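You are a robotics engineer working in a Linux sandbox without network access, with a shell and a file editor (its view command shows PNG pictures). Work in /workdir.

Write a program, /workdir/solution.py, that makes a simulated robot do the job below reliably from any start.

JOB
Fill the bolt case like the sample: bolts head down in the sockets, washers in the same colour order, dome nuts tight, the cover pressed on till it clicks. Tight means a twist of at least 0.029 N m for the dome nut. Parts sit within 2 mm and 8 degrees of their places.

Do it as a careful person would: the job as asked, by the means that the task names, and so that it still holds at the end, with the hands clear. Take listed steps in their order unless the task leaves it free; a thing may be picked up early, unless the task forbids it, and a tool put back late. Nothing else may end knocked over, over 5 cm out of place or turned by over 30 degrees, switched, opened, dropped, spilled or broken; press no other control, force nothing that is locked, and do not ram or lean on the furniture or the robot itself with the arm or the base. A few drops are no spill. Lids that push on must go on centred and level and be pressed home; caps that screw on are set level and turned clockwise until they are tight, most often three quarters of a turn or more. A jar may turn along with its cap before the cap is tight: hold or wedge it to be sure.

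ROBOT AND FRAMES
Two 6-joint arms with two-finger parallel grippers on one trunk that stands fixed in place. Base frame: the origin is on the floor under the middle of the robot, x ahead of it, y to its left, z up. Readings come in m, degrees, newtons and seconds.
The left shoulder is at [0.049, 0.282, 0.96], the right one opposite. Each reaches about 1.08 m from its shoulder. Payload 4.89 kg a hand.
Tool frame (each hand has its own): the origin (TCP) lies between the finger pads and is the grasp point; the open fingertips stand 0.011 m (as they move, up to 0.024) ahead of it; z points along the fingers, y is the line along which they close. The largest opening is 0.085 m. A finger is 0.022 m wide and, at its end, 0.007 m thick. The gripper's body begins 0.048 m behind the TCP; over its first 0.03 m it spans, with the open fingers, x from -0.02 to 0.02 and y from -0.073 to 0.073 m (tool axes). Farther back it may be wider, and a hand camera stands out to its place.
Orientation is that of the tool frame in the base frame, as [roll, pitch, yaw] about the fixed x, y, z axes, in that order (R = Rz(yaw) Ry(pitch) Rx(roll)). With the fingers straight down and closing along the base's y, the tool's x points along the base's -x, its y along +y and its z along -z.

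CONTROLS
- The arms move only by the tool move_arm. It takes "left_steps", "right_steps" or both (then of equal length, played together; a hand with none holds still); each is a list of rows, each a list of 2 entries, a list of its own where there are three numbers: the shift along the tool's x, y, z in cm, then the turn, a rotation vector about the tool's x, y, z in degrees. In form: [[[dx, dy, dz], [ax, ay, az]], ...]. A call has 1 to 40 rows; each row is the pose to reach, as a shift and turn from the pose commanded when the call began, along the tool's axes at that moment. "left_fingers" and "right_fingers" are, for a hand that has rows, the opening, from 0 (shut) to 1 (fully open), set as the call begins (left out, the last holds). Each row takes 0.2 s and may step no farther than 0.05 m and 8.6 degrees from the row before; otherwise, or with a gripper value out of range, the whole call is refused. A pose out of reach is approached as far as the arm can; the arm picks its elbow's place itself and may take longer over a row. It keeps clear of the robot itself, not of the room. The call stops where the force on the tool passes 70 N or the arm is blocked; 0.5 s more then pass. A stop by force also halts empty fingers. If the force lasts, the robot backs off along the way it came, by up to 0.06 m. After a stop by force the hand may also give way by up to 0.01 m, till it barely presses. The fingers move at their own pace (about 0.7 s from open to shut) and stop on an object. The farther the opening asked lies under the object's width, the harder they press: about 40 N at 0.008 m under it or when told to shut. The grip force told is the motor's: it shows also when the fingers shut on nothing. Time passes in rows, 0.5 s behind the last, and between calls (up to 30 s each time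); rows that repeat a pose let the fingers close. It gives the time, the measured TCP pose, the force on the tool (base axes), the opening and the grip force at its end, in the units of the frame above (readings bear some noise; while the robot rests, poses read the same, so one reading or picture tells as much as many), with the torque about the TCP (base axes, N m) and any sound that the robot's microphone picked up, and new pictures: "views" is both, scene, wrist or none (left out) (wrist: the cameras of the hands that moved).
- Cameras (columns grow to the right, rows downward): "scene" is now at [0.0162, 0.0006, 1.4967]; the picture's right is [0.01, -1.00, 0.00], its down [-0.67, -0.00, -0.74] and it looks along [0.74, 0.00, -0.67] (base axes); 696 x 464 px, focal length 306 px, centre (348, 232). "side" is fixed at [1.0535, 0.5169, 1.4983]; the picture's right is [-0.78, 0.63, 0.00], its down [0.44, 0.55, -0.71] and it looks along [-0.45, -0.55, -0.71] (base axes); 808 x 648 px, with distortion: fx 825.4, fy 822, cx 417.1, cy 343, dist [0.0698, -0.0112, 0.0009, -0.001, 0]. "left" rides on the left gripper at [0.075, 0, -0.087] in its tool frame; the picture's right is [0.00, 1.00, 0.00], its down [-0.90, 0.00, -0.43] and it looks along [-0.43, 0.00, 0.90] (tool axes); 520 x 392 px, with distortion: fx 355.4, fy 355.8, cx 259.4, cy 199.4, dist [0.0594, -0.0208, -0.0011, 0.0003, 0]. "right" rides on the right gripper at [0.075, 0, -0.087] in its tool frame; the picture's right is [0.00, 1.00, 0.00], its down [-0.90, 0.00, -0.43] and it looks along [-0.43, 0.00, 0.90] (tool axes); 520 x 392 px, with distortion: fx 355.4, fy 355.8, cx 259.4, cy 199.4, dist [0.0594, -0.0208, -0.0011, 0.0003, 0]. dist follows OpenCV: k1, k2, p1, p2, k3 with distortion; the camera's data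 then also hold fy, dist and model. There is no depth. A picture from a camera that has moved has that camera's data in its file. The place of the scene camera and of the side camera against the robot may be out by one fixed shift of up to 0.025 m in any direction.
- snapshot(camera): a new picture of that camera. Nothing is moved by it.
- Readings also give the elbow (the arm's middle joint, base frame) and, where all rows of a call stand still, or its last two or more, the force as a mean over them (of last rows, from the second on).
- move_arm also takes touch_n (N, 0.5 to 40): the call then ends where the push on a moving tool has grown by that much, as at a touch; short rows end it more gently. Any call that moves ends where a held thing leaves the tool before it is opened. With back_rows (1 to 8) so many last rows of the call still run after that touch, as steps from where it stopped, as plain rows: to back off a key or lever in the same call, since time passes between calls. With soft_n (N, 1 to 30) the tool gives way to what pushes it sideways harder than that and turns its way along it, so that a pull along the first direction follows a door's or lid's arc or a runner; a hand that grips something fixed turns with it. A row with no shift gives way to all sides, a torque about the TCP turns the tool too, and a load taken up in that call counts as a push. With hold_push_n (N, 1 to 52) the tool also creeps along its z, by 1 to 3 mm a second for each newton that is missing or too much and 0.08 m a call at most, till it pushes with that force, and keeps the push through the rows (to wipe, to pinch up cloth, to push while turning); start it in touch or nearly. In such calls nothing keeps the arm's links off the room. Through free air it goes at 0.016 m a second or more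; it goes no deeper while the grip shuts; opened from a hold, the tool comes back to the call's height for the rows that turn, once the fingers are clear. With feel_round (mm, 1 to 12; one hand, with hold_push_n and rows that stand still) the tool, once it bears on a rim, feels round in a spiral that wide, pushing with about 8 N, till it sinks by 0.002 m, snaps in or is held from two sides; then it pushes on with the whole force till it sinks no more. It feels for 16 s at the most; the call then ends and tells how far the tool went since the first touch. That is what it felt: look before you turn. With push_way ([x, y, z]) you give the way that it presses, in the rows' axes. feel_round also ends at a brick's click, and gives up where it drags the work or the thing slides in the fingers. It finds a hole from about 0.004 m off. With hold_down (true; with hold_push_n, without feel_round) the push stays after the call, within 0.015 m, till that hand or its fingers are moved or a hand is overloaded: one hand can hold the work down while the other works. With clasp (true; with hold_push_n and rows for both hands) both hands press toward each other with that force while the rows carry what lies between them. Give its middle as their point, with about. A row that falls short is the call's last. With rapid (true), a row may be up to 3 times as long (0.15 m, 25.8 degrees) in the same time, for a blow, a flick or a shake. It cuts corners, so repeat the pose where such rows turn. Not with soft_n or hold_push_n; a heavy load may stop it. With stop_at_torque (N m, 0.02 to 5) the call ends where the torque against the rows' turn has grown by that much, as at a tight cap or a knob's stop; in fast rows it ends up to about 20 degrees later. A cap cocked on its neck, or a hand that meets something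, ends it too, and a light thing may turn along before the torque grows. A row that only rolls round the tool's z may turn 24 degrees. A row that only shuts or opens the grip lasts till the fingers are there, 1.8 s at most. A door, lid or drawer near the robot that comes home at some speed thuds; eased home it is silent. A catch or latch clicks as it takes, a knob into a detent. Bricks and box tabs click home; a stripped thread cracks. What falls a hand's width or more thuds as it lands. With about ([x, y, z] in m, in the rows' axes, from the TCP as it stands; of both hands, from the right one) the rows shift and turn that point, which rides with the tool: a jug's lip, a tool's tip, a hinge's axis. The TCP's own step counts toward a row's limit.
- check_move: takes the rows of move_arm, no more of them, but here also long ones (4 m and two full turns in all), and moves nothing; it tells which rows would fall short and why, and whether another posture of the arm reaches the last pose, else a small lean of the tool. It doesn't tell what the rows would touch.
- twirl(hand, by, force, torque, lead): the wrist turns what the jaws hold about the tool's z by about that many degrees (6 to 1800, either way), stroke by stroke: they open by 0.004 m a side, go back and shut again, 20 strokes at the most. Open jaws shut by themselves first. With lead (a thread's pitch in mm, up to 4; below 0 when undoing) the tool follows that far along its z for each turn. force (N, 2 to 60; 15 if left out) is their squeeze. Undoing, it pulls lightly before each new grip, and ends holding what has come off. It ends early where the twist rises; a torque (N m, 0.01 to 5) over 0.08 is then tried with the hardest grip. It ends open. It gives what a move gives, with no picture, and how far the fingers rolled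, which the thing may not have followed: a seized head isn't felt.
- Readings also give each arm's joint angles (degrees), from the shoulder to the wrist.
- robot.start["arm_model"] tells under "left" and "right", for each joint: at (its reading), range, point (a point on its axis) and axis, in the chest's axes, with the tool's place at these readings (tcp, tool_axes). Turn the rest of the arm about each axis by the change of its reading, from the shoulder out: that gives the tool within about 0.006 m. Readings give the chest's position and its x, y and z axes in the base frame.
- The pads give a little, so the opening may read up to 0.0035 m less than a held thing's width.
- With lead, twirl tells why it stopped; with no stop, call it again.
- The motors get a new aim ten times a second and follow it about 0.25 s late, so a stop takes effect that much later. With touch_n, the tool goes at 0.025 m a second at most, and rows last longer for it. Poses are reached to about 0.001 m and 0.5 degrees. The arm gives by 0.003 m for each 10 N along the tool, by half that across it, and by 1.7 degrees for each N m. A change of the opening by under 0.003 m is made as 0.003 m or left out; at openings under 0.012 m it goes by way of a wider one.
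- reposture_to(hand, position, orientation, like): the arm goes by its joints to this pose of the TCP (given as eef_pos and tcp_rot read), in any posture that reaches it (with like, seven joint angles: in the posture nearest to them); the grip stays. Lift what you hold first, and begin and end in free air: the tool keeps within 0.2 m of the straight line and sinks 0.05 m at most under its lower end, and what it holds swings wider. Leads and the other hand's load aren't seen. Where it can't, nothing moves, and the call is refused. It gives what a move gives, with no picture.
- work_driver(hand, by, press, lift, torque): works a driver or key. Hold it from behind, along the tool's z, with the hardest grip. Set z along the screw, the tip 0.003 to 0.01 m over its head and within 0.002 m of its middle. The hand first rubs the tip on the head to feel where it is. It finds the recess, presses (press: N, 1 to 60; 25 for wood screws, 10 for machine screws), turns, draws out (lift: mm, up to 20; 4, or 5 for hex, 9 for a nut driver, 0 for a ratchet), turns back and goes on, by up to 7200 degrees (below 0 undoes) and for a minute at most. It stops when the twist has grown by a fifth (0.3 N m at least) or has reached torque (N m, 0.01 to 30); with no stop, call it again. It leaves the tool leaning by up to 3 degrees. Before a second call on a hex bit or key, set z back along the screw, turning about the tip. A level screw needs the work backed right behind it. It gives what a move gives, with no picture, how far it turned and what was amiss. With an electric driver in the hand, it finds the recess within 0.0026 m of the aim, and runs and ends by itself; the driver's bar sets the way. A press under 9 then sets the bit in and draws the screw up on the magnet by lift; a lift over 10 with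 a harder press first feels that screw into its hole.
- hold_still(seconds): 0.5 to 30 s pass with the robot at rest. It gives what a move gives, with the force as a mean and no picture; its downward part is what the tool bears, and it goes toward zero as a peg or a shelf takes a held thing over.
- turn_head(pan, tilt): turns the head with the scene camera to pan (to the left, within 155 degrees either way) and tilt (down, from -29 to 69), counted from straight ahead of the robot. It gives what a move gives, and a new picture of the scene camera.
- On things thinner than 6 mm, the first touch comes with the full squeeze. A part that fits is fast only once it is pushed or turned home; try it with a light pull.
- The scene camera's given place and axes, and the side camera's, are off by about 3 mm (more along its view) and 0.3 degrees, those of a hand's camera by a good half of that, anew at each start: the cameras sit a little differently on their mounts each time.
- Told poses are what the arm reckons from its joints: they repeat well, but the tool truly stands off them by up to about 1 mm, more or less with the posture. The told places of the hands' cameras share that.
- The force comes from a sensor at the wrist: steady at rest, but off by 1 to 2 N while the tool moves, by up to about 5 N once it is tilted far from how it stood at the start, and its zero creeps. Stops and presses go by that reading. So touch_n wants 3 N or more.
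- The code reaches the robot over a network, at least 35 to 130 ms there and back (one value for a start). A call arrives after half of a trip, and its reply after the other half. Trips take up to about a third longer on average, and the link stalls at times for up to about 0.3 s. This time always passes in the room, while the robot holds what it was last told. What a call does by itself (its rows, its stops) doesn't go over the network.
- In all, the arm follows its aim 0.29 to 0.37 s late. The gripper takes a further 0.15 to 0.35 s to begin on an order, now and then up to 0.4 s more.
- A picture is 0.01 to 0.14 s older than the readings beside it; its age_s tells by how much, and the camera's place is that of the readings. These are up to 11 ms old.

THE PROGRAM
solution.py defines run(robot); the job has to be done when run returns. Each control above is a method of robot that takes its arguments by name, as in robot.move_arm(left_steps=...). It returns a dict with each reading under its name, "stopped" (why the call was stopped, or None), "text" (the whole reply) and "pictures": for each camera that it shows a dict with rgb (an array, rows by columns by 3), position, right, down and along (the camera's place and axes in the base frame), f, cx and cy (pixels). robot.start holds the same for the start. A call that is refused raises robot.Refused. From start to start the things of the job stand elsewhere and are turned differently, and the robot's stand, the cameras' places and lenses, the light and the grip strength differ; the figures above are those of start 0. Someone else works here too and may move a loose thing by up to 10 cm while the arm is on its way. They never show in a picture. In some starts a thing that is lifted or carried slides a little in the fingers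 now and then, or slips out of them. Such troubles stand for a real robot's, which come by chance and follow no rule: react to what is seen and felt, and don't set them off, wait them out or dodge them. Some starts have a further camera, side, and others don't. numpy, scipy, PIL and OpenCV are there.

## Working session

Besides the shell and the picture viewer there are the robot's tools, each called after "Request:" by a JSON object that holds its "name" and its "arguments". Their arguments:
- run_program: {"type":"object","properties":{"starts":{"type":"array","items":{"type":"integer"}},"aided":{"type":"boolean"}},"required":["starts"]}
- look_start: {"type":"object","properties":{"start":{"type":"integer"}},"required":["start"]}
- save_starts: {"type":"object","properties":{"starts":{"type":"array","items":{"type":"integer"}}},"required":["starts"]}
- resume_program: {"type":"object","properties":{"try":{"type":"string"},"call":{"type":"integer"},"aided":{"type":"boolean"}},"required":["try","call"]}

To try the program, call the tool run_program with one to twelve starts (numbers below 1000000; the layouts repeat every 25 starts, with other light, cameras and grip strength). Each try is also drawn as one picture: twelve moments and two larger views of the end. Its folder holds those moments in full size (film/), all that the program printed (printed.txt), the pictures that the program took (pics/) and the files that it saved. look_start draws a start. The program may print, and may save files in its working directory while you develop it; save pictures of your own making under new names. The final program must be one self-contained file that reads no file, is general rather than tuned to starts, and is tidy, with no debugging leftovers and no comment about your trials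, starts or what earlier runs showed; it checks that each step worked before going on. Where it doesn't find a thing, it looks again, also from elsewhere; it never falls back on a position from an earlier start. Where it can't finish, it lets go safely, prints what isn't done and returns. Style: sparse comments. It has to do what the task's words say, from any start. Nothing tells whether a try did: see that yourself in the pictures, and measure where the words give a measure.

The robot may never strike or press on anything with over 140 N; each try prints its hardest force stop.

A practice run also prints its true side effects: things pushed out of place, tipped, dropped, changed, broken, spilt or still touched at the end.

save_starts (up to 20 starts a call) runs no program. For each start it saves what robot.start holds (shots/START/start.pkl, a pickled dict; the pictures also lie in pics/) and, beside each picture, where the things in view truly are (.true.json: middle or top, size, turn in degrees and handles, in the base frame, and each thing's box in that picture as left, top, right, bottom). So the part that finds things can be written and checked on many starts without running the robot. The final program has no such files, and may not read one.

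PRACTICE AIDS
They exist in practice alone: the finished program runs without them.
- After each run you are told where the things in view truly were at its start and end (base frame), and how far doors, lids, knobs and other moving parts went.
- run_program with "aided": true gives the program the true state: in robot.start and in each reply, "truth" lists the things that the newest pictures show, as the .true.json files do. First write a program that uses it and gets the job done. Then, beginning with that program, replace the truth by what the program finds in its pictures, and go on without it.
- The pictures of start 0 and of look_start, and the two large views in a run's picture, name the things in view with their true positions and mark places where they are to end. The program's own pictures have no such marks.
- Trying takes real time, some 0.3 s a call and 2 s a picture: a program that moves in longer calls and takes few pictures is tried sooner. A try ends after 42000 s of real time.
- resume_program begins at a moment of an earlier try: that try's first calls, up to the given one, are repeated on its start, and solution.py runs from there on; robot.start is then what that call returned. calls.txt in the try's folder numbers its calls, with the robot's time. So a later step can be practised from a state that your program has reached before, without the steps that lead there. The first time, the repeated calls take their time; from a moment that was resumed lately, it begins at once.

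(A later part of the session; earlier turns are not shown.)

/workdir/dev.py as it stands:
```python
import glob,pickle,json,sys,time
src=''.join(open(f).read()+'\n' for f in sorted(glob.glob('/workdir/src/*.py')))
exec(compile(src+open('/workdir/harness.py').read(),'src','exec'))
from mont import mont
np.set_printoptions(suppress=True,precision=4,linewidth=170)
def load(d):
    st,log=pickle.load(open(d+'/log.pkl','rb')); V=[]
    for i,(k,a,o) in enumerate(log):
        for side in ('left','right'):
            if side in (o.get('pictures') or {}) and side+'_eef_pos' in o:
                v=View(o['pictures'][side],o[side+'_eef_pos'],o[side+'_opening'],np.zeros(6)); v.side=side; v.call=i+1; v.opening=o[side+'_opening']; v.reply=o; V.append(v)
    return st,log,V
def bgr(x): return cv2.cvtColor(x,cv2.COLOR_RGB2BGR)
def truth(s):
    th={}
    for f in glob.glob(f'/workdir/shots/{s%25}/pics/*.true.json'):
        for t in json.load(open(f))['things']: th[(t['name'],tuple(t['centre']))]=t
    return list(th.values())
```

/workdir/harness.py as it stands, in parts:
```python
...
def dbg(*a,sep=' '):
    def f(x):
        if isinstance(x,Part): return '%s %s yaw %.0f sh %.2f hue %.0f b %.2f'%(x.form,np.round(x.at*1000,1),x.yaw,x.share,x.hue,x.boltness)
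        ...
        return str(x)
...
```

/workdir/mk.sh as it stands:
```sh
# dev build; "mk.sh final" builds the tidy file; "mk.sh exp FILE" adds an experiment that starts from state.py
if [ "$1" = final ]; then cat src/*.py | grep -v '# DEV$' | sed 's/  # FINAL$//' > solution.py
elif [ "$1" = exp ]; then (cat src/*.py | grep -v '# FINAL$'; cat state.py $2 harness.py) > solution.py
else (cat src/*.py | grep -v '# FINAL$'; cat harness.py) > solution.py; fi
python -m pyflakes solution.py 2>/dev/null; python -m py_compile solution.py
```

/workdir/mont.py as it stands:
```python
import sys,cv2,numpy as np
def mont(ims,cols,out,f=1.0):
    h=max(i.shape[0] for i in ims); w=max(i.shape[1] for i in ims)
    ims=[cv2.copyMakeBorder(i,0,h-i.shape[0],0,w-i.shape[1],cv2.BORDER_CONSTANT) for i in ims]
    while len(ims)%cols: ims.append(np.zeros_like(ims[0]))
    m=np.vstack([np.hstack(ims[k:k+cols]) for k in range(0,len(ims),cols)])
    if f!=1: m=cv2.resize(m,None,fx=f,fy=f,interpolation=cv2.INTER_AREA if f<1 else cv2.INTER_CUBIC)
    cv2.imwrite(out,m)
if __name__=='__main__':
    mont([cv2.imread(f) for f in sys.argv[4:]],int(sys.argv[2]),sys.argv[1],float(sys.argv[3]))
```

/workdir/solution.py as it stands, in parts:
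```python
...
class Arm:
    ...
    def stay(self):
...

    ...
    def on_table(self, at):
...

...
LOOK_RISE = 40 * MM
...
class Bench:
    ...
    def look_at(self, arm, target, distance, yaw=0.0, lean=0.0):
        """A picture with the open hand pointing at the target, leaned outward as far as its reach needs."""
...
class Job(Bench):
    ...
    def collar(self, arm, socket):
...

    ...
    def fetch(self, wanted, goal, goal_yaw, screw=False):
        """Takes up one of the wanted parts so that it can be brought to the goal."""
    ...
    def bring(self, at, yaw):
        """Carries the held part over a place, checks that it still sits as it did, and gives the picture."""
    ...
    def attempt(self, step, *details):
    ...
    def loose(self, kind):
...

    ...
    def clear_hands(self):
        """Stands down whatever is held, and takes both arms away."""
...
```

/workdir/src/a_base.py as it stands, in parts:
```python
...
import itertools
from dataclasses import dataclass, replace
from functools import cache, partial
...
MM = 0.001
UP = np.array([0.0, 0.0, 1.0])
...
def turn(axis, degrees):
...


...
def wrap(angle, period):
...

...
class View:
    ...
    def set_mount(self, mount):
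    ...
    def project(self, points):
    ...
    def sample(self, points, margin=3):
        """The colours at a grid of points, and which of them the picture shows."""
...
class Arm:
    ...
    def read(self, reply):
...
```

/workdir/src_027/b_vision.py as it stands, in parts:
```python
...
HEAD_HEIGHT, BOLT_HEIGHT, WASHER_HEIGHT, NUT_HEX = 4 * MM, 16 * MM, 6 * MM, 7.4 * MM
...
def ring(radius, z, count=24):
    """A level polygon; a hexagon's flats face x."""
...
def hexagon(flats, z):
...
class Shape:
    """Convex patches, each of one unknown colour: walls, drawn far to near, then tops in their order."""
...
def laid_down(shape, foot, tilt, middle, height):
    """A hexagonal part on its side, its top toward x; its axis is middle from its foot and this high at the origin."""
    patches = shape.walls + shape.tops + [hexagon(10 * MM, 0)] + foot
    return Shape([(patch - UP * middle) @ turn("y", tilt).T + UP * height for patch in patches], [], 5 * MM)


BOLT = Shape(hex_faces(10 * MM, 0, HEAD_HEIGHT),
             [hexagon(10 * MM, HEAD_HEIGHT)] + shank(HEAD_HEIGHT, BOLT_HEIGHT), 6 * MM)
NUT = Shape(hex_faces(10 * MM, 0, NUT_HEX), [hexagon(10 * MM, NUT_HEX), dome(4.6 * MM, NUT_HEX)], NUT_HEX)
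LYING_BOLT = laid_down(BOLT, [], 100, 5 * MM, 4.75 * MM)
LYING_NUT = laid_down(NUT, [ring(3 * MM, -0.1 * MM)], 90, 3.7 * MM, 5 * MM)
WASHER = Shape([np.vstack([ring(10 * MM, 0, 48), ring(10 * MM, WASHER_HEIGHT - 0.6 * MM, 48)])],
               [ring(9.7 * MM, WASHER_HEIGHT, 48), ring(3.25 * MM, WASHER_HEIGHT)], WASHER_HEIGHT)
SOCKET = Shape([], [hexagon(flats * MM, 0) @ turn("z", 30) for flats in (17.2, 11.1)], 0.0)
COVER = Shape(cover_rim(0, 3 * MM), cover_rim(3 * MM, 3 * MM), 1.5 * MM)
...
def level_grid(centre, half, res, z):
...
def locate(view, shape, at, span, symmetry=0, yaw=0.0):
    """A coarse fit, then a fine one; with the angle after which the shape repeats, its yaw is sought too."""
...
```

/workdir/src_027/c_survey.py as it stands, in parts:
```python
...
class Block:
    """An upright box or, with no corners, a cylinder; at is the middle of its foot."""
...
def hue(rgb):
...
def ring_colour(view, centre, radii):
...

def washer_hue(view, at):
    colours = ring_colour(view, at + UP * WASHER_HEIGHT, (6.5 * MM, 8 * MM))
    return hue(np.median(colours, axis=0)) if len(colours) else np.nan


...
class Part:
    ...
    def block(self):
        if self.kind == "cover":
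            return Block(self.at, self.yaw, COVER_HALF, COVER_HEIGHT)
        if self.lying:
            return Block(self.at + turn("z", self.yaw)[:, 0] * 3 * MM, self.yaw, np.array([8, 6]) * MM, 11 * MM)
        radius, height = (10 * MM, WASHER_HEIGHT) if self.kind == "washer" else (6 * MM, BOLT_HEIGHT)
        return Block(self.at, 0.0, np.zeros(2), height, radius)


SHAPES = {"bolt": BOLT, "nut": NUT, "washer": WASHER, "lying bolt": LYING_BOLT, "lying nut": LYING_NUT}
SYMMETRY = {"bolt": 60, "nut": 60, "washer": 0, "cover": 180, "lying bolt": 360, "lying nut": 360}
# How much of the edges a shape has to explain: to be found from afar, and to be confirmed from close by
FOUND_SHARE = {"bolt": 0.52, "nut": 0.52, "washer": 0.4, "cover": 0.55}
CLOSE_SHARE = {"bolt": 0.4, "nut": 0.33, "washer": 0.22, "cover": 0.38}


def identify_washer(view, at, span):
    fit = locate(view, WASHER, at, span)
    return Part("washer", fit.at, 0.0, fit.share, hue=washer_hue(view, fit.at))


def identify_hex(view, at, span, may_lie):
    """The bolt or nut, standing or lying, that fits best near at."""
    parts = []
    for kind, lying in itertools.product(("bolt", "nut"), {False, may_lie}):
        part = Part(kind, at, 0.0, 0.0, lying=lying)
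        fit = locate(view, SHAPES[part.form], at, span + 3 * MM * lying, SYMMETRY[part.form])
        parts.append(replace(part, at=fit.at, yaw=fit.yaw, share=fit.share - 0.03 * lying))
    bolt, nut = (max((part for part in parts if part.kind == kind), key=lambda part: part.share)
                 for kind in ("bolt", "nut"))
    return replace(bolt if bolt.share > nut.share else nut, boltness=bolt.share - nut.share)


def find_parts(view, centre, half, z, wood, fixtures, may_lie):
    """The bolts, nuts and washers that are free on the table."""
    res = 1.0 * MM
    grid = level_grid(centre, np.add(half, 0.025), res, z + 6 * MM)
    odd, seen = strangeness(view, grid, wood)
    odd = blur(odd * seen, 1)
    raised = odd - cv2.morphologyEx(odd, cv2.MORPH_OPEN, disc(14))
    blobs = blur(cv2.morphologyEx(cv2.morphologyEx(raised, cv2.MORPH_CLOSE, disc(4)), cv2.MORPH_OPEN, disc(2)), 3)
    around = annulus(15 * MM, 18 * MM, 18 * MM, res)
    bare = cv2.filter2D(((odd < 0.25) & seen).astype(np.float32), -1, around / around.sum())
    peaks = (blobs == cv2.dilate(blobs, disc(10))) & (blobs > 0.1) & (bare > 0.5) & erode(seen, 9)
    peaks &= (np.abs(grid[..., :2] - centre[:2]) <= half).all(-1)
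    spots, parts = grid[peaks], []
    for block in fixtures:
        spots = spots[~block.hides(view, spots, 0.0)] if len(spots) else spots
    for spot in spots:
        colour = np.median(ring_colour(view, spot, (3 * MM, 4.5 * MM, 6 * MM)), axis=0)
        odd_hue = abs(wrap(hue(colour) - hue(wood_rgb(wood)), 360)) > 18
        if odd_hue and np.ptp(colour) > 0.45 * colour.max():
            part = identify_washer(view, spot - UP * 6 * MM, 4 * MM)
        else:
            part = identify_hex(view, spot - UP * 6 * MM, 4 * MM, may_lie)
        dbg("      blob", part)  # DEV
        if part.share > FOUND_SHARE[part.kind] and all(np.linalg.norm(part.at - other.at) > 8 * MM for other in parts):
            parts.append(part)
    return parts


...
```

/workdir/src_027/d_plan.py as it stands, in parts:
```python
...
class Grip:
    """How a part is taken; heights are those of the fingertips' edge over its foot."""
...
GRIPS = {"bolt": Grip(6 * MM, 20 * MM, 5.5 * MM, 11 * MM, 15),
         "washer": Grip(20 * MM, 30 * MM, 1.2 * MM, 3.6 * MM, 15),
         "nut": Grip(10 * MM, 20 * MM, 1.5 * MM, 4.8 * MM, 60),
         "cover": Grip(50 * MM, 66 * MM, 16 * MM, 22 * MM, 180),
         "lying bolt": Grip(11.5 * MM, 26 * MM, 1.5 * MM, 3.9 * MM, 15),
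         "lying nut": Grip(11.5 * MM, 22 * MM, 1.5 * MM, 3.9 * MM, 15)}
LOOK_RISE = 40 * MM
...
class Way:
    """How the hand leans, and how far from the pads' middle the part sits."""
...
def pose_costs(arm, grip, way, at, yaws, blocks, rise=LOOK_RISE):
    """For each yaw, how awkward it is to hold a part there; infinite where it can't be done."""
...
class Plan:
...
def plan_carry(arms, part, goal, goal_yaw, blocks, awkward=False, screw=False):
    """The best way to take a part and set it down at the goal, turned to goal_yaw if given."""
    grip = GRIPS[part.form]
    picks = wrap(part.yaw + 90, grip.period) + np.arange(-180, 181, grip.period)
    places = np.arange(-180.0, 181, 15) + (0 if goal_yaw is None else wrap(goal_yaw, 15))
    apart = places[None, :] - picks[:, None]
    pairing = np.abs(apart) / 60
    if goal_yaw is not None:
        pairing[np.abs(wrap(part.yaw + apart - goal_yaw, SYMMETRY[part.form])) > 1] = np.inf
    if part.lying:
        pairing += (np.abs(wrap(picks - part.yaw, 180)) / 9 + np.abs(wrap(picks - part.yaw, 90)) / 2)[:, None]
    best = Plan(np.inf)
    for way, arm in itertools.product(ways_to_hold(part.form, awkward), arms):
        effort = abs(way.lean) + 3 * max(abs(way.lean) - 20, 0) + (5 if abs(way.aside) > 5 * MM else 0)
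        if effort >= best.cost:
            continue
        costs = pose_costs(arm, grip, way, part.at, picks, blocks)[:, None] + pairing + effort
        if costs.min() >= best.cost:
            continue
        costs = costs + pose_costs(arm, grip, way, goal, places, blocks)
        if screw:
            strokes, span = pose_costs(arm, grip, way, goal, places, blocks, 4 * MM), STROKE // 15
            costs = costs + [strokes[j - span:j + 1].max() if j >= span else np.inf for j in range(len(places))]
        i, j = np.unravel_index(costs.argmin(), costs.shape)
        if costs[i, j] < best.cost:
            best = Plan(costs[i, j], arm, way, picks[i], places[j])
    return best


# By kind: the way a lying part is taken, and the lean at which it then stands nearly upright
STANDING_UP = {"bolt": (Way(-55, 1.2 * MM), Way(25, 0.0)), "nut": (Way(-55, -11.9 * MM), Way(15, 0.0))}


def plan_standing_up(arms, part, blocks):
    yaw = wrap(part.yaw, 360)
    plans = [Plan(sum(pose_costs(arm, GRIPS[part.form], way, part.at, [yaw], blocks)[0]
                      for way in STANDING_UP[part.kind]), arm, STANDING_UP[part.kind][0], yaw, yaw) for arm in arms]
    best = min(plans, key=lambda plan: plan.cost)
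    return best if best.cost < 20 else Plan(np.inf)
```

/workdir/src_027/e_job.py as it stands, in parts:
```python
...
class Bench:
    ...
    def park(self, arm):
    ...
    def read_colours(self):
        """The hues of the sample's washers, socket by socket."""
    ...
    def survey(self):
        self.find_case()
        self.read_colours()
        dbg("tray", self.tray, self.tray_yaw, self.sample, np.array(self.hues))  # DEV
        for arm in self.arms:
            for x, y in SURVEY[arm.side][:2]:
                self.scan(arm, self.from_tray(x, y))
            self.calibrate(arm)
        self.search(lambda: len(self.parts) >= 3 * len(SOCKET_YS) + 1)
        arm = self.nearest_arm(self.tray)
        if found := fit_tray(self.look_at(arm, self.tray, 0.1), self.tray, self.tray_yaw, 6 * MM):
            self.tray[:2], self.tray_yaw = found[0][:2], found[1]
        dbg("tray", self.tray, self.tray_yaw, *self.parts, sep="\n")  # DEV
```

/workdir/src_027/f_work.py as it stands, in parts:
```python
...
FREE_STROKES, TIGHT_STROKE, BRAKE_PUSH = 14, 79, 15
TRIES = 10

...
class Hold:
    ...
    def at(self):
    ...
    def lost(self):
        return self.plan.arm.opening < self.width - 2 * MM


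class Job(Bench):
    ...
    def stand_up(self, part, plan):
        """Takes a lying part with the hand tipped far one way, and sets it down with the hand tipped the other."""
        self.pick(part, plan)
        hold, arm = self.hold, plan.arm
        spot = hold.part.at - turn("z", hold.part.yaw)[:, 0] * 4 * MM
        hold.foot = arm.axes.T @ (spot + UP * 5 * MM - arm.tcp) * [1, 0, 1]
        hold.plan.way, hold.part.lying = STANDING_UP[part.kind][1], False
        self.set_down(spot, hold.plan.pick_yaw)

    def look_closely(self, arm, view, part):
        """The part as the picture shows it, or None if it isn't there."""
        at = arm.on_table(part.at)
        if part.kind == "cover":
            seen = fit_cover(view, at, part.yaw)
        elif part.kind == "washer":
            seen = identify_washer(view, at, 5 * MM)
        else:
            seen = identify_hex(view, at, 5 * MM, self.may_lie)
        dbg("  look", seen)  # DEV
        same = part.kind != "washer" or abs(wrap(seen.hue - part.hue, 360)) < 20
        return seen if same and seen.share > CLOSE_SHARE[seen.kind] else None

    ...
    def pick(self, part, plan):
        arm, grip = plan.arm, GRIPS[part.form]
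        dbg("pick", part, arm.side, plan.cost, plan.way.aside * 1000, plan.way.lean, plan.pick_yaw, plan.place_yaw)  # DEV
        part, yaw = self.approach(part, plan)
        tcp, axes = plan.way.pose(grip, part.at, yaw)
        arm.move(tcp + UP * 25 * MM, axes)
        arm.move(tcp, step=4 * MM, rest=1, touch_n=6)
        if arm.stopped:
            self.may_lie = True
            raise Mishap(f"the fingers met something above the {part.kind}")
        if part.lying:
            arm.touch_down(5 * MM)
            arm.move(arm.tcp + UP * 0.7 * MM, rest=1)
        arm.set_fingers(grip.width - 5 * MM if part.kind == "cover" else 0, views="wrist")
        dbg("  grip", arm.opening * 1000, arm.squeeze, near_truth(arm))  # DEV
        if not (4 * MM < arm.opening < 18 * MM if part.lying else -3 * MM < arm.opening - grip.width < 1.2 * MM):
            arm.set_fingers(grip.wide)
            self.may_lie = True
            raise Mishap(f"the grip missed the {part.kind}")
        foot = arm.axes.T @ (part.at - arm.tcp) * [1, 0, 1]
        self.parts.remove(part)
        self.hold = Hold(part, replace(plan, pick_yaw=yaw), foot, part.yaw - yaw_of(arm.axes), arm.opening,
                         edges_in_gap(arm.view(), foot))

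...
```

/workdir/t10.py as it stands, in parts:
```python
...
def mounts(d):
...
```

View /workdir/v/a.png

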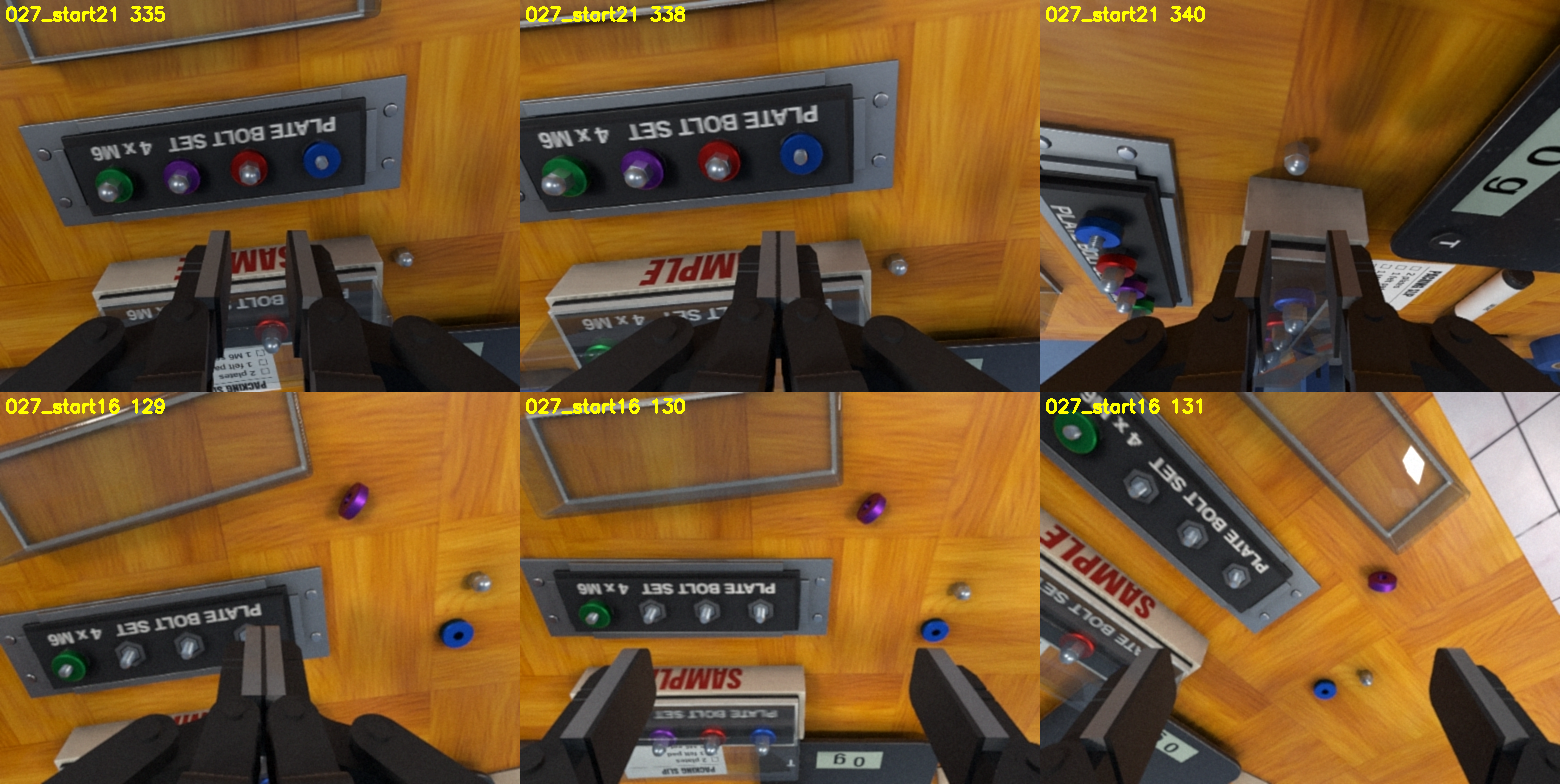

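```bash
cd /workdir; cat > ed.py <<'E'
def sub(f,a,b,n=1):
    f='/workdir/src/'+{'a':'a_base','b':'b_vision','c':'c_survey','d':'d_plan','e':'e_job','f':'f_work'}[f]+'.py'
    s=open(f).read(); assert s.count(a)>=1,(f,a); assert n!=1 or s.count(a)==1,(f,a,s.count(a)); open(f,'w').write(s.replace(a,b))
E
python - <<'E'
from ed import sub
sub('b','''    """A hexagonal part on its side, its top toward x; its axis is middle from its foot and this high at the origin."""
    patches = shape.walls + shape.tops + [hexagon(10 * MM, 0)] + foot
    return Shape([(patch - UP * middle) @ turn("y", tilt).T + UP * height for patch in patches], [], 5 * MM)
''','''    """A part on its side, its top toward x; over the origin, its axis is this high and middle from its foot."""
    patches = shape.walls + shape.tops + foot
    return Shape([(patch - UP * middle) @ turn("y", tilt).T + UP * height for patch in patches], [], height)
''')
sub('b','''LYING_BOLT = laid_down(BOLT, [], 100, 5 * MM, 4.75 * MM)
LYING_NUT = laid_down(NUT, [ring(3 * MM, -0.1 * MM)], 90, 3.7 * MM, 5 * MM)
''','')
sub('b','''               [ring(9.7 * MM, WASHER_HEIGHT, 48), ring(3.25 * MM, WASHER_HEIGHT)], WASHER_HEIGHT)
''','''               [ring(9.7 * MM, WASHER_HEIGHT, 48), ring(3.25 * MM, WASHER_HEIGHT + 0.01 * MM)], WASHER_HEIGHT)
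LYING_BOLT = laid_down(BOLT, [hexagon(10 * MM, 0)], 100, 5 * MM, 4.75 * MM)
LYING_NUT = laid_down(NUT, [hexagon(10 * MM, 0), ring(3 * MM, -0.1 * MM)], 90, 3.7 * MM, 5 * MM)
LYING_WASHER = laid_down(WASHER, [ring(9.7 * MM, 0, 48), ring(3.25 * MM, -0.1 * MM)], 90, 3 * MM, 10 * MM)
''')
sub('c','''def washer_hue(view, at):
    colours = ring_colour(view, at + UP * WASHER_HEIGHT, (6.5 * MM, 8 * MM))
    return hue(np.median(colours, axis=0)) if len(colours) else np.nan
''','''def washer_hue(view, at, lying=False):
    centre, radii = (at + UP * 19 * MM, (1 * MM, 2 * MM)) if lying else (at + UP * WASHER_HEIGHT, (6.5 * MM, 8 * MM))
    colours = ring_colour(view, centre, radii)
    return hue(np.median(colours, axis=0)) if len(colours) else np.nan
''')
sub('c','''        if self.lying:
            return Block(self.at + turn''','''        if self.form == "lying washer":
            return Block(self.at, self.yaw, np.array([3, 10]) * MM, 20 * MM)
        if self.lying:
            return Block(self.at + turn''')
s=open('src/c_survey.py').read()
a=s.index('SHAPES = {'); b=s.index('def find_parts')
s=s[:a]+'''SHAPES = {"bolt": BOLT, "nut": NUT, "washer": WASHER,
          "lying bolt": LYING_BOLT, "lying nut": LYING_NUT, "lying washer": LYING_WASHER}
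SYMMETRY = {"bolt": 60, "nut": 60, "washer": 0, "cover": 180, "lying bolt": 360, "lying nut": 360, "lying washer": 180}
# How much of the edges a shape has to explain: to be found from afar, and to be confirmed from close by
FOUND_SHARE = {"bolt": 0.52, "nut": 0.52, "washer": 0.4, "cover": 0.55,
               "lying bolt": 0.58, "lying nut": 0.58, "lying washer": 0.45}
CLOSE_SHARE = {"bolt": 0.4, "nut": 0.33, "washer": 0.22, "cover": 0.38}


def best_pose(view, kind, at, span, may_lie):
    """A part of this kind near at, standing or lying as it fits best."""
    parts = []
    for lying in {False, may_lie}:
        part = Part(kind, at, 0.0, 0.0, lying=lying)
        fit = locate(view, SHAPES[part.form], at, span + 3 * MM * lying, SYMMETRY[part.form])
        parts.append(replace(part, at=fit.at, yaw=fit.yaw, share=fit.share - 0.03 * lying))
    return max(parts, key=lambda part: part.share)


def identify(view, coloured, at, span, may_lie):
    """The washer, or else the bolt or nut, that fits best near at."""
    if coloured:
        washer = best_pose(view, "washer", at, span, may_lie)
        return replace(washer, hue=washer_hue(view, washer.at, washer.lying))
    bolt, nut = (best_pose(view, kind, at, span, may_lie) for kind in ("bolt", "nut"))
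    return replace(bolt if bolt.share > nut.share else nut, boltness=bolt.share - nut.share)


'''+s[b:]
open('src/c_survey.py','w').write(s)
sub('c','''        if odd_hue and np.ptp(colour) > 0.45 * colour.max():
            part = identify_washer(view, spot - UP * 6 * MM, 4 * MM)
        else:
            part = identify_hex(view, spot - UP * 6 * MM, 4 * MM, may_lie)
''','''        part = identify(view, odd_hue and np.ptp(colour) > 0.45 * colour.max(), spot - UP * 6 * MM, 4 * MM, may_lie)
''')
sub('c','FOUND_SHARE[part.kind]','FOUND_SHARE[part.form]')
sub('f','''        elif part.kind == "washer":
            seen = identify_washer(view, at, 5 * MM)
        else:
            seen = identify_hex(view, at, 5 * MM, self.may_lie)
''','''        else:
            seen = identify(view, part.kind == "washer", at, 5 * MM, self.may_lie)
''')
sub('d','''         "lying nut": Grip(11.5 * MM, 22 * MM, 1.5 * MM, 3.9 * MM, 15)}''','''         "lying nut": Grip(11.5 * MM, 22 * MM, 1.5 * MM, 3.9 * MM, 15),
         "lying washer": Grip(20 * MM, 32 * MM, 1.5 * MM, 6 * MM, 15)}''')
sub('d','''STANDING_UP = {"bolt": (Way(-55, 1.2 * MM), Way(25, 0.0)), "nut": (Way(-55, -11.9 * MM), Way(15, 0.0))}''',
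'''STANDING_UP = {"bolt": (Way(-55, 1.2 * MM), Way(25, 0.0)), "nut": (Way(-55, -11.9 * MM), Way(15, 0.0)),
               "washer": (Way(-25, -4 * MM), Way(25, 0.0))}''')
E
cat t10.py
```

```text
"""lying vs upright shares on the close looks of earlier runs"""
from dev import *
import re
def mounts(d):
    M={}
    for l in open(d+'/debug.txt'):
        m=re.search(r'(left|right) table (\S+) mount \[(.*)\]',l)
        if m: M[m[1]]=(float(m[2]),np.array(m[3].split(),float)/1000)
    return M
if __name__=='__main__':
  for d in sys.argv[1:]:
    st,log,V=load(d); M=mounts(d); out=[]
    for l in open(d+'/debug.txt'):
        m=re.match(r'\[(\d+)\]   look (bolt|nut) \[(.*)\]',l)
        if not m: continue
        v=[v for v in V if v.call==int(m[1])][0]; v.set_mount(M[v.side][1]); at=np.array(m[3].split(),float)/1000
        sh={f:locate(v,SHAPES[f],at,(8 if 'lying' in f else 5)*MM,SYMMETRY[f]).share for f in ('bolt','nut','lying bolt','lying nut')}
        out.append('%s %.2f/%.2f'%(m[2][0],max(sh['bolt'],sh['nut']),max(sh['lying bolt'],sh['lying nut'])))
    print(d,' '.join(out))
```

```bash
cd /workdir; cat > t14.py <<'E'
from dev import *
from t10 import mounts
d='runs/027_start16'; st,log,V=load(d); M=mounts(d)
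for v in V:
    if v.call<129: continue
    v.set_mount(M[v.side][1]); z=M[v.side][0]
    at=np.array([.729,.172,z])
    uv=v.project(at)
    if not(20<uv[0]<500 and 20<uv[1]<370): continue
    t=time.time(); p=identify(v,True,at+[.002,.002,0],4*MM,True)
    print(v.call,p.form,np.round(p.at*1000,1),round(p.yaw),round(p.share,2),round(p.hue), 'flat %.2f'%identify(v,True,at,4*MM,False).share, 't %.1f'%(time.time()-t), end='  || ')
    for at in ([.828,.235,z],[.771,.398,z]):
        uv=v.project(np.array(at))
        if 20<uv[0]<500 and 20<uv[1]<300: print('flat one: %.2f/%.2f'%(locate(v,WASHER,at,4*MM).share,locate(v,LYING_WASHER,at,7*MM,180).share),end=' ')
    print()
E
python t14.py
```

```text
129 lying washer [728.3 171.9 799.7] 52 0.41 -83 flat 0.13 t 0.2  || flat one: 0.57/0.44 
130 lying washer [728.3 171.8 799.7] 52 0.45 -83 flat 0.14 t 0.2  || flat one: 0.49/0.51 
131 lying washer [728.9 171.5 799.7] 51 0.48 -82 flat 0.18 t 0.2  || flat one: 0.51/0.67 
132 lying washer [728.5 172.6 799.7] 53 0.49 -83 flat 0.12 t 0.2  || flat one: 0.70/0.52 
136 lying washer [729.9 170.7 800.4] 57 0.59 -82 flat 0.25 t 0.3  || flat one: 0.20/0.55 
141 lying washer [728.9 172.4 799.7] 55 0.52 -78 flat 0.10 t 0.2  || flat one: 0.73/0.64 flat one: 0.64/0.57 
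142 lying washer [728.6 171.5 799.7] 51 0.53 -83 flat 0.16 t 0.2  || flat one: 0.82/0.44 flat one: 0.67/0.26 
146 lying washer [729.  172.  799.7] 55 0.51 -80 flat 0.16 t 0.3  || 
148 lying washer [730.8 170.5 800.4] 54 0.52 -73 flat 0.44 t 0.4  || Traceback (most recent call last):
  File "/workdir/t14.py", line 11, in <module>
    print(v.call,p.form,np.round(p.at*1000,1),round(p.yaw),round(p.share,2),round(p.hue), 'flat %.2f'%identify(v,True,at,4*MM,False).share, 't %.1f'%(time.time()-t), end='  || ')
                                                                            ~~~~~^^^^^^^
ValueError: cannot convert float NaN to integer
```

```bash
cd /workdir; cat > t14.py <<'E'
from dev import *
from t10 import mounts
d='runs/027_start16'; st,log,V=load(d); M=mounts(d)
for v in V:
    if v.call<129: continue
    v.set_mount(M[v.side][1]); z=M[v.side][0]; s=''
    for name,at in (('EDGE',[.729,.172,z]),('flat',[.828,.235,z]),('flat',[.771,.398,z])):
        at=np.array(at)
        if not v.sample(level_grid(at,0.012,0.004,z+0.006),10)[1].all(): continue
        a,b=locate(v,WASHER,at,4*MM),locate(v,LYING_WASHER,at,7*MM,180)
        s+='%s %.2f/%.2f E ratio %.2f | '%(name,a.share,b.share,b.energy/a.energy)
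    if s: print(v.call,s)
E
python t14.py
```

```text
129 EDGE 0.13/0.44 E ratio 3.29 | flat 0.57/0.44 E ratio 0.70 | 
130 EDGE 0.14/0.48 E ratio 3.53 | 
131 EDGE 0.18/0.51 E ratio 3.07 | flat 0.51/0.67 E ratio 1.40 | 
132 EDGE 0.12/0.52 E ratio 4.89 | flat 0.70/0.52 E ratio 0.73 | 
136 EDGE 0.25/0.61 E ratio 2.45 | 
141 EDGE 0.10/0.55 E ratio 5.46 | flat 0.73/0.64 E ratio 0.93 | flat 0.64/0.57 E ratio 0.88 | 
142 EDGE 0.16/0.56 E ratio 3.37 | flat 0.82/0.44 E ratio 0.51 | flat 0.67/0.26 E ratio 0.36 | 
143 flat 0.57/0.58 E ratio 0.98 | 
144 flat 0.66/0.59 E ratio 0.89 | flat 0.76/0.33 E ratio 0.31 | 
145 flat 0.88/0.36 E ratio 0.30 | 
146 EDGE 0.16/0.54 E ratio 3.31 | flat 0.67/0.78 E ratio 1.23 | 
148 EDGE 0.44/0.55 E ratio 1.57 | 
149 flat 0.53/0.49 E ratio 0.92 | 
150 EDGE 0.34/0.55 E ratio 1.80 | flat 0.60/0.70 E ratio 1.23 | 
153 EDGE 0.22/0.34 E ratio 1.87 | 
155 EDGE 0.15/0.52 E ratio 3.34 | flat 0.78/0.54 E ratio 0.72 | 
156 EDGE 0.15/0.50 E ratio 3.59 | flat 0.80/0.42 E ratio 0.49 | 
157 EDGE 0.11/0.52 E ratio 6.46 | flat 0.68/0.70 E ratio 1.06 | flat 0.52/0.38 E ratio 0.68 | 
158 flat 0.64/0.76 E ratio 1.23 | flat 0.70/0.25 E ratio 0.29 | 
159 EDGE 0.31/0.55 E ratio 1.87 | flat 0.78/0.28 E ratio 0.30 | 
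160 EDGE 0.16/0.57 E ratio 3.62 | 
```

```bash
cd /workdir; python - <<'E'
from ed import sub
sub('c','''        parts.append(replace(part, at=fit.at, yaw=fit.yaw, share=fit.share - 0.03 * lying))
    return max(parts, key=lambda part: part.share)
''','''        parts.append(replace(part, at=fit.at, yaw=fit.yaw, share=fit.share))
    return max(parts, key=lambda part: part.share - part.lying * (0.2 if kind == "washer" else 0.03))
''')
sub('c','''"lying bolt": 0.58, "lying nut": 0.58, "lying washer": 0.45}''','''"lying bolt": 0.6, "lying nut": 0.6, "lying washer": 0.42}''')
sub('c','''        return replace(washer, hue=washer_hue(view, washer.at, washer.lying))
''','''        washer.hue = washer_hue(view, washer.at, washer.lying)
        return replace(washer, share=0.0) if np.isnan(washer.hue) else washer
''')
s=open('src/d_plan.py').read()
a=s.index('def plan_standing_up')
s=s[:a]+'''def plan_standing_up(arms, part, blocks):
    ways, grip = STANDING_UP[part.kind], GRIPS[part.form]
    yaws = wrap(part.yaw + np.arange(0, 360, SYMMETRY[part.form]), 360)
    plans = [Plan(sum(pose_costs(arm, grip, way, part.at, [yaw], blocks)[0] for way in ways), arm, ways[0], yaw, yaw)
             for arm in arms for yaw in yaws]
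    best = min(plans, key=lambda plan: plan.cost)
    return best if best.cost < 20 else Plan(np.inf)
'''
open('src/d_plan.py','w').write(s)
sub('d','''    picks = wrap(part.yaw + 90, grip.period) + np.arange(-180, 181, grip.period)
''','''    askew = awkward and part.form == "nut"
    period = 15 if askew else grip.period
    picks = wrap(part.yaw + 90, period) + np.arange(-180, 181, period)
''')
sub('d','''    if part.lying:
        pairing +=''','''    if askew:
        off_flats = np.abs(wrap(picks - part.yaw - 90, 60))
        pairing += np.where(off_flats < 20, off_flats, np.inf)[:, None]
    if part.lying:
        pairing +=''')
sub('f','''        hold.foot = arm.axes.T @ (spot + UP * 5 * MM - arm.tcp) * [1, 0, 1]
''','''        hold.foot = arm.axes.T @ (spot + UP * SHAPES[hold.part.form].level - arm.tcp) * [1, 0, 1]
''')
sub('f','''(4 * MM < arm.opening < 18 * MM if part.lying else -3 * MM < arm.opening - grip.width < 1.2 * MM)''',
'''(3 * MM < arm.opening < 22 * MM if part.lying else -3 * MM < arm.opening - grip.width < 1.5 * MM)''')
sub('f','''        return self.plan.arm.opening < self.width - 2 * MM
''','''        return self.plan.arm.opening < self.width - 2 * MM or self.plan.arm.squeeze < 2
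''')
sub('f','TRIES = 10','TRIES = 12')
sub('f','''        for arm in self.arms:
            self.park(arm)


def run''','''        for arm in self.arms:
            with suppress(Mishap):
                self.park(arm)


def run''')
sub('a','from dataclasses','from contextlib import suppress\nfrom dataclasses')
sub('e','''        self.read_colours()
        dbg("tray", self.tray, self.tray_yaw, self.sample, np.array(self.hues))  # DEV
''','')
sub('e','''            self.tray[:2], self.tray_yaw = found[0][:2], found[1]
''','''            self.tray[:2], self.tray_yaw = found[0][:2], found[1]
        self.read_colours()
        dbg("sample", self.sample, np.array(self.hues))  # DEV
''')
E
grep -n 'GIVE_PER_NEWTON' src/*.py; grep -h ' tight ' runs/027_start9/debug.txt | head -8 | cut -c1-220; grep -h ' tight ' runs/026_start9/debug.txt | head -8 | cut -c1-220; python t6.py runs/027_start9 runs/026_start9
```

```text
src/a_base.py:21:GIVE_PER_NEWTON = 0.3 * MM
src/a_base.py:217:        self.aim = self.tcp - UP * force * GIVE_PER_NEWTON
src/f_work.py:331:            sunk, yaw = seat + UP * (1.7 * MM - push * GIVE_PER_NEWTON), start - TIGHT_STROKE
[181]    tight 2.508 0 31.7 [0.2 0.2 4.6] 1.739 [0.6464 0.1952 0.9386] bolt(800,-12,821 y-35 t0) wash(801,-12,820 y169 t0) nut(800,-12,830 y-63 t0)
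[186]    tight 17.4 1 32 [0.9 0.  3.6] 1.539 [ 0.2954 -0.13    1.1385] bolt(800,-12,821 y-33 t0) wash(800,-12,820 y171 t0) nut(800,-12,829 y-121 t0)
[191]    tight 12.5 2 31.5 [0.3 0.9 7.4] 2.039 [0.3795 0.1348 1.6388] bolt(800,-12,821 y-94 t0) wash(800,-12,820 y110 t0) nut(800,-12,829 y170 t0)
[196]    tight 17.91 3 31.5 [0.9 0.3 7. ] 1.739 [ 0.4546 -0.1178  1.5387] bolt(800,-12,821 y-154 t0) wash(800,-12,820 y50 t0) nut(800,-12,829 y110 t0)
[245]    tight -11.16 0 31.3 [-0.6  0.   5.9] 1.639 [0.2096 0.3974 1.2385] bolt(800,26,821 y26 t0) wash(799,26,820 y-22 t0) nut(800,26,830 y-110 t0)
[250]    tight -22.39 0 31.7 [-0.9  0.2  5.5] 1.539 [0.0633 0.3346 1.2387] bolt(800,26,821 y-27 t0) wash(800,26,820 y-78 t0) nut(800,26,829 y137 t0)
[255]    tight 10.76 1 31.7 [1.2 0.8 5.1] 1.339 [ 0.0115 -0.1108  1.1392] bolt(800,26,821 y-95 t0) wash(800,26,820 y-146 t0) nut(800,26,829 y69 t0)
[260]    tight 19.9 2 32.2 [-0.7  0.5  5.7] 1.539 [ 0.3957 -0.3164  0.9386] bolt(800,26,821 y-153 t0) wash(800,26,820 y156 t0) nut(800,26,829 y11 t0)
[188]    tight 5.037 0 31.5 [ 0.2 -1.7 11.9] 1.339 [-0.0512 -0.8381 -1.2613] bolt(800,-12,821 y-32 t0) wash(799,-12,820 y179 t0) nut(800,-12,830 y-63 t0)
[194]    tight 12.38 1 31.5 [-2.9 -1.7 11.8] 2.139 [ 0.0102 -0.6453  0.7392] bolt(800,-12,821 y-35 t0) wash(799,-12,820 y176 t0) nut(800,-12,829 y-126 t0)
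[200]    tight 9.466 2 31.8 [-1.  -1.5 10. ] 2.239 [ 0.4385 -0.1861  1.1387] bolt(800,-12,821 y-95 t0) wash(800,-11,820 y116 t0) nut(800,-12,829 y165 t0)
[206]    tight 15.03 3 31.6 [ 0.1  0.8 12. ] 1.239 [ 0.7112 -0.1273  0.4386] bolt(800,-12,821 y-154 t0) wash(800,-11,820 y57 t0) nut(800,-12,829 y101 t0)
[254]    tight -1.793 0 31.5 [-0.9  0.1 14. ] 1.639 [ 0.7417 -0.1552  0.8388] bolt(799,26,821 y27 t0) wash(800,26,820 y-14 t0) nut(799,26,830 y-108 t0)
[260]    tight 16.24 1 31.6 [-1.1 -2.7 14.2] 1.039 [ 0.5973 -0.326   0.1385] bolt(800,26,821 y26 t0) wash(800,26,820 y-15 t0) nut(800,26,829 y-174 t0)
[266]    tight 10.8 2 32.3 [-1.2 -0.3 11.7] 1.439 [ 0.3234 -0.3225  0.8392] bolt(800,26,821 y-35 t0) wash(800,26,820 y-76 t0) nut(800,26,829 y117 t0)
[272]    tight 20.48 3 31.9 [-1.2 -0.5 12. ] 1.639 [0.2326 0.1195 0.4387] bolt(800,26,821 y-93 t0) wash(800,26,820 y-134 t0) nut(800,26,829 y58 t0)
runs/027_start9
   1821 lean 0 grip 31.5 bolt -4 1753(s3 1.7>0.9) 1813(s17 1.5>1.1) 1821(s12 2.0>1.6) 1821(s18 1.7>1.5)
   1818 lean 0 grip 32.7 bolt -3 1757(s-11 1.6>1.2) 1817(s-22 1.5>1.2) 1817(s11 1.3>1.1) 1817(s20 1.5>0.9) 1818(s19 1.3>1.1)
   1820 lean 0 grip 31.7 bolt -3 1759(s-0 1.6>0.8) 1815(s20 1.1>0.7) 1819(s17 1.4>0.9) 1820(s16 1.6>1.1)
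   1821 lean 0 grip 31.7 bolt -3 1752(s4 1.8>1.1) 1813(s16 1.4>1.0) 1821(s12 1.4>1.2) 1821(s19 1.7>1.4)
runs/026_start9
   1830 lean 0 grip 31.6 bolt -4 1756(s5 1.3>-1.3) 1816(s12 2.1>0.7) 1825(s9 2.2>1.1) 1830(s15 1.2>0.4)
   1830 lean 0 grip 31.9 bolt -3 1756(s-2 1.6>0.8) 1821(s16 1.0>0.1) 1829(s11 1.4>0.8) 1830(s20 1.6>0.4)
   1829 lean 0 grip 31.5 bolt -3 1757(s-7 1.8>0.9) 1824(s21 1.5>0.7) 1827(s14 1.3>0.4) 1829(s18 1.4>0.4)
   1829 lean 0 grip 31.9 bolt -3 1752(s1 1.2>-0.1) 1818(s13 1.7>0.8) 1826(s11 -0.3>-1.1) 1828(s18 1.6>1.0) 1829(s19 2.4>1.4)
```

```bash
cd /workdir; python - <<'E'
from ed import sub
sub('a',"GIVE_PER_NEWTON = 0.3 * MM","GIVE_PER_NEWTON = 0.5 * MM")
E
cat >> harness.py <<'E'

# ---- injected drops
DROPS={'p':0.0,'left':0,'rng':None,'job':None,'kinds':('bolt','washer','nut','cover'),'rows':(5,13)}
_follow=Arm.follow
def _dropping(self,poses,opening=None,**o):
    job=DROPS['job']
    if job and job.hold and DROPS['left'] and job.hold.part.kind in DROPS['kinds'] and len(poses)>=9 and o.get('views')=='wrist' and DROPS['rng'].random()<DROPS['p']:
        DROPS['left']-=1
        k=int(min(DROPS['rng'].integers(*DROPS['rows']),len(poses)-3))
        _follow(self,poses[:k-2]); _follow(self,poses[k-2:k+2],job.hold.width+7*MM); _follow(self,[self.stay()]*5,max(job.hold.width-5*MM,0),**o)
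        dbg('INJECTED DROP',job.hold.part.kind,'row',k,'of',len(poses),'at',(job.hold.at()-job.tray)*1000)
        self.stopped='injected drop'
        return
    return _follow(self,poses,opening,**o)
Arm.follow=_dropping
def inject(job,p,n,seed=0,**k):
    DROPS.update(job=job,p=p,left=n,rng=np.random.default_rng(int(job.arms[0].tcp[0]*1e4)+seed),**k)
E
cat > exp5.py <<'E'

def run_exp(robot):
    job=Job(robot); job.attempt(job.survey)
    inject(job,1.0,99)
    mode=int(job.tray[1]*1e4)%2
    def things(): return [(t['name'],tuple(t['centre']),t['tilt']) for t in job.arms[0].reply.get('truth') or []]
    for kind in ('bolt','washer','nut'):
        for socket in range(4):
            try:
                if kind=='bolt' and mode:
                    DROPS['p']=0; job.attempt(job.set_bolt,socket); DROPS['p']=1; continue
                hold=job.fetch(lambda:job.loose(kind),job.collar(job.arms[0],socket),None)
                arm=hold.plan.arm
                try: job.bring(job.collar(arm,socket)+UP*LOOK_RISE,hold.plan.place_yaw)
                except Mishap: pass
                at=hold.at(); job.hold=None
                job.look_at(arm,arm.on_table(at),0.22,0,6)
                dbg('LANDED',kind,*['%s%s t%d'%(t['name'].split()[-1][:4],np.round((np.array(t['centre'])-job.tray)*1000).astype(int),t['tilt']) for t in arm.reply['truth'] if kind in t['name'] and 'case' not in t['name']])
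            except Trouble as t: dbg('TROUBLE',t); job.hold=None
    job.clear_hands()
E
sh mk.sh exp exp5.py; grep -c STATE solution.py; cat state.py | cut -c1-50
```

```text
5
STATE='eJztWXlcE1fXZhPQouK+glFQUSCGLYDvHCaKGnDFpba
```

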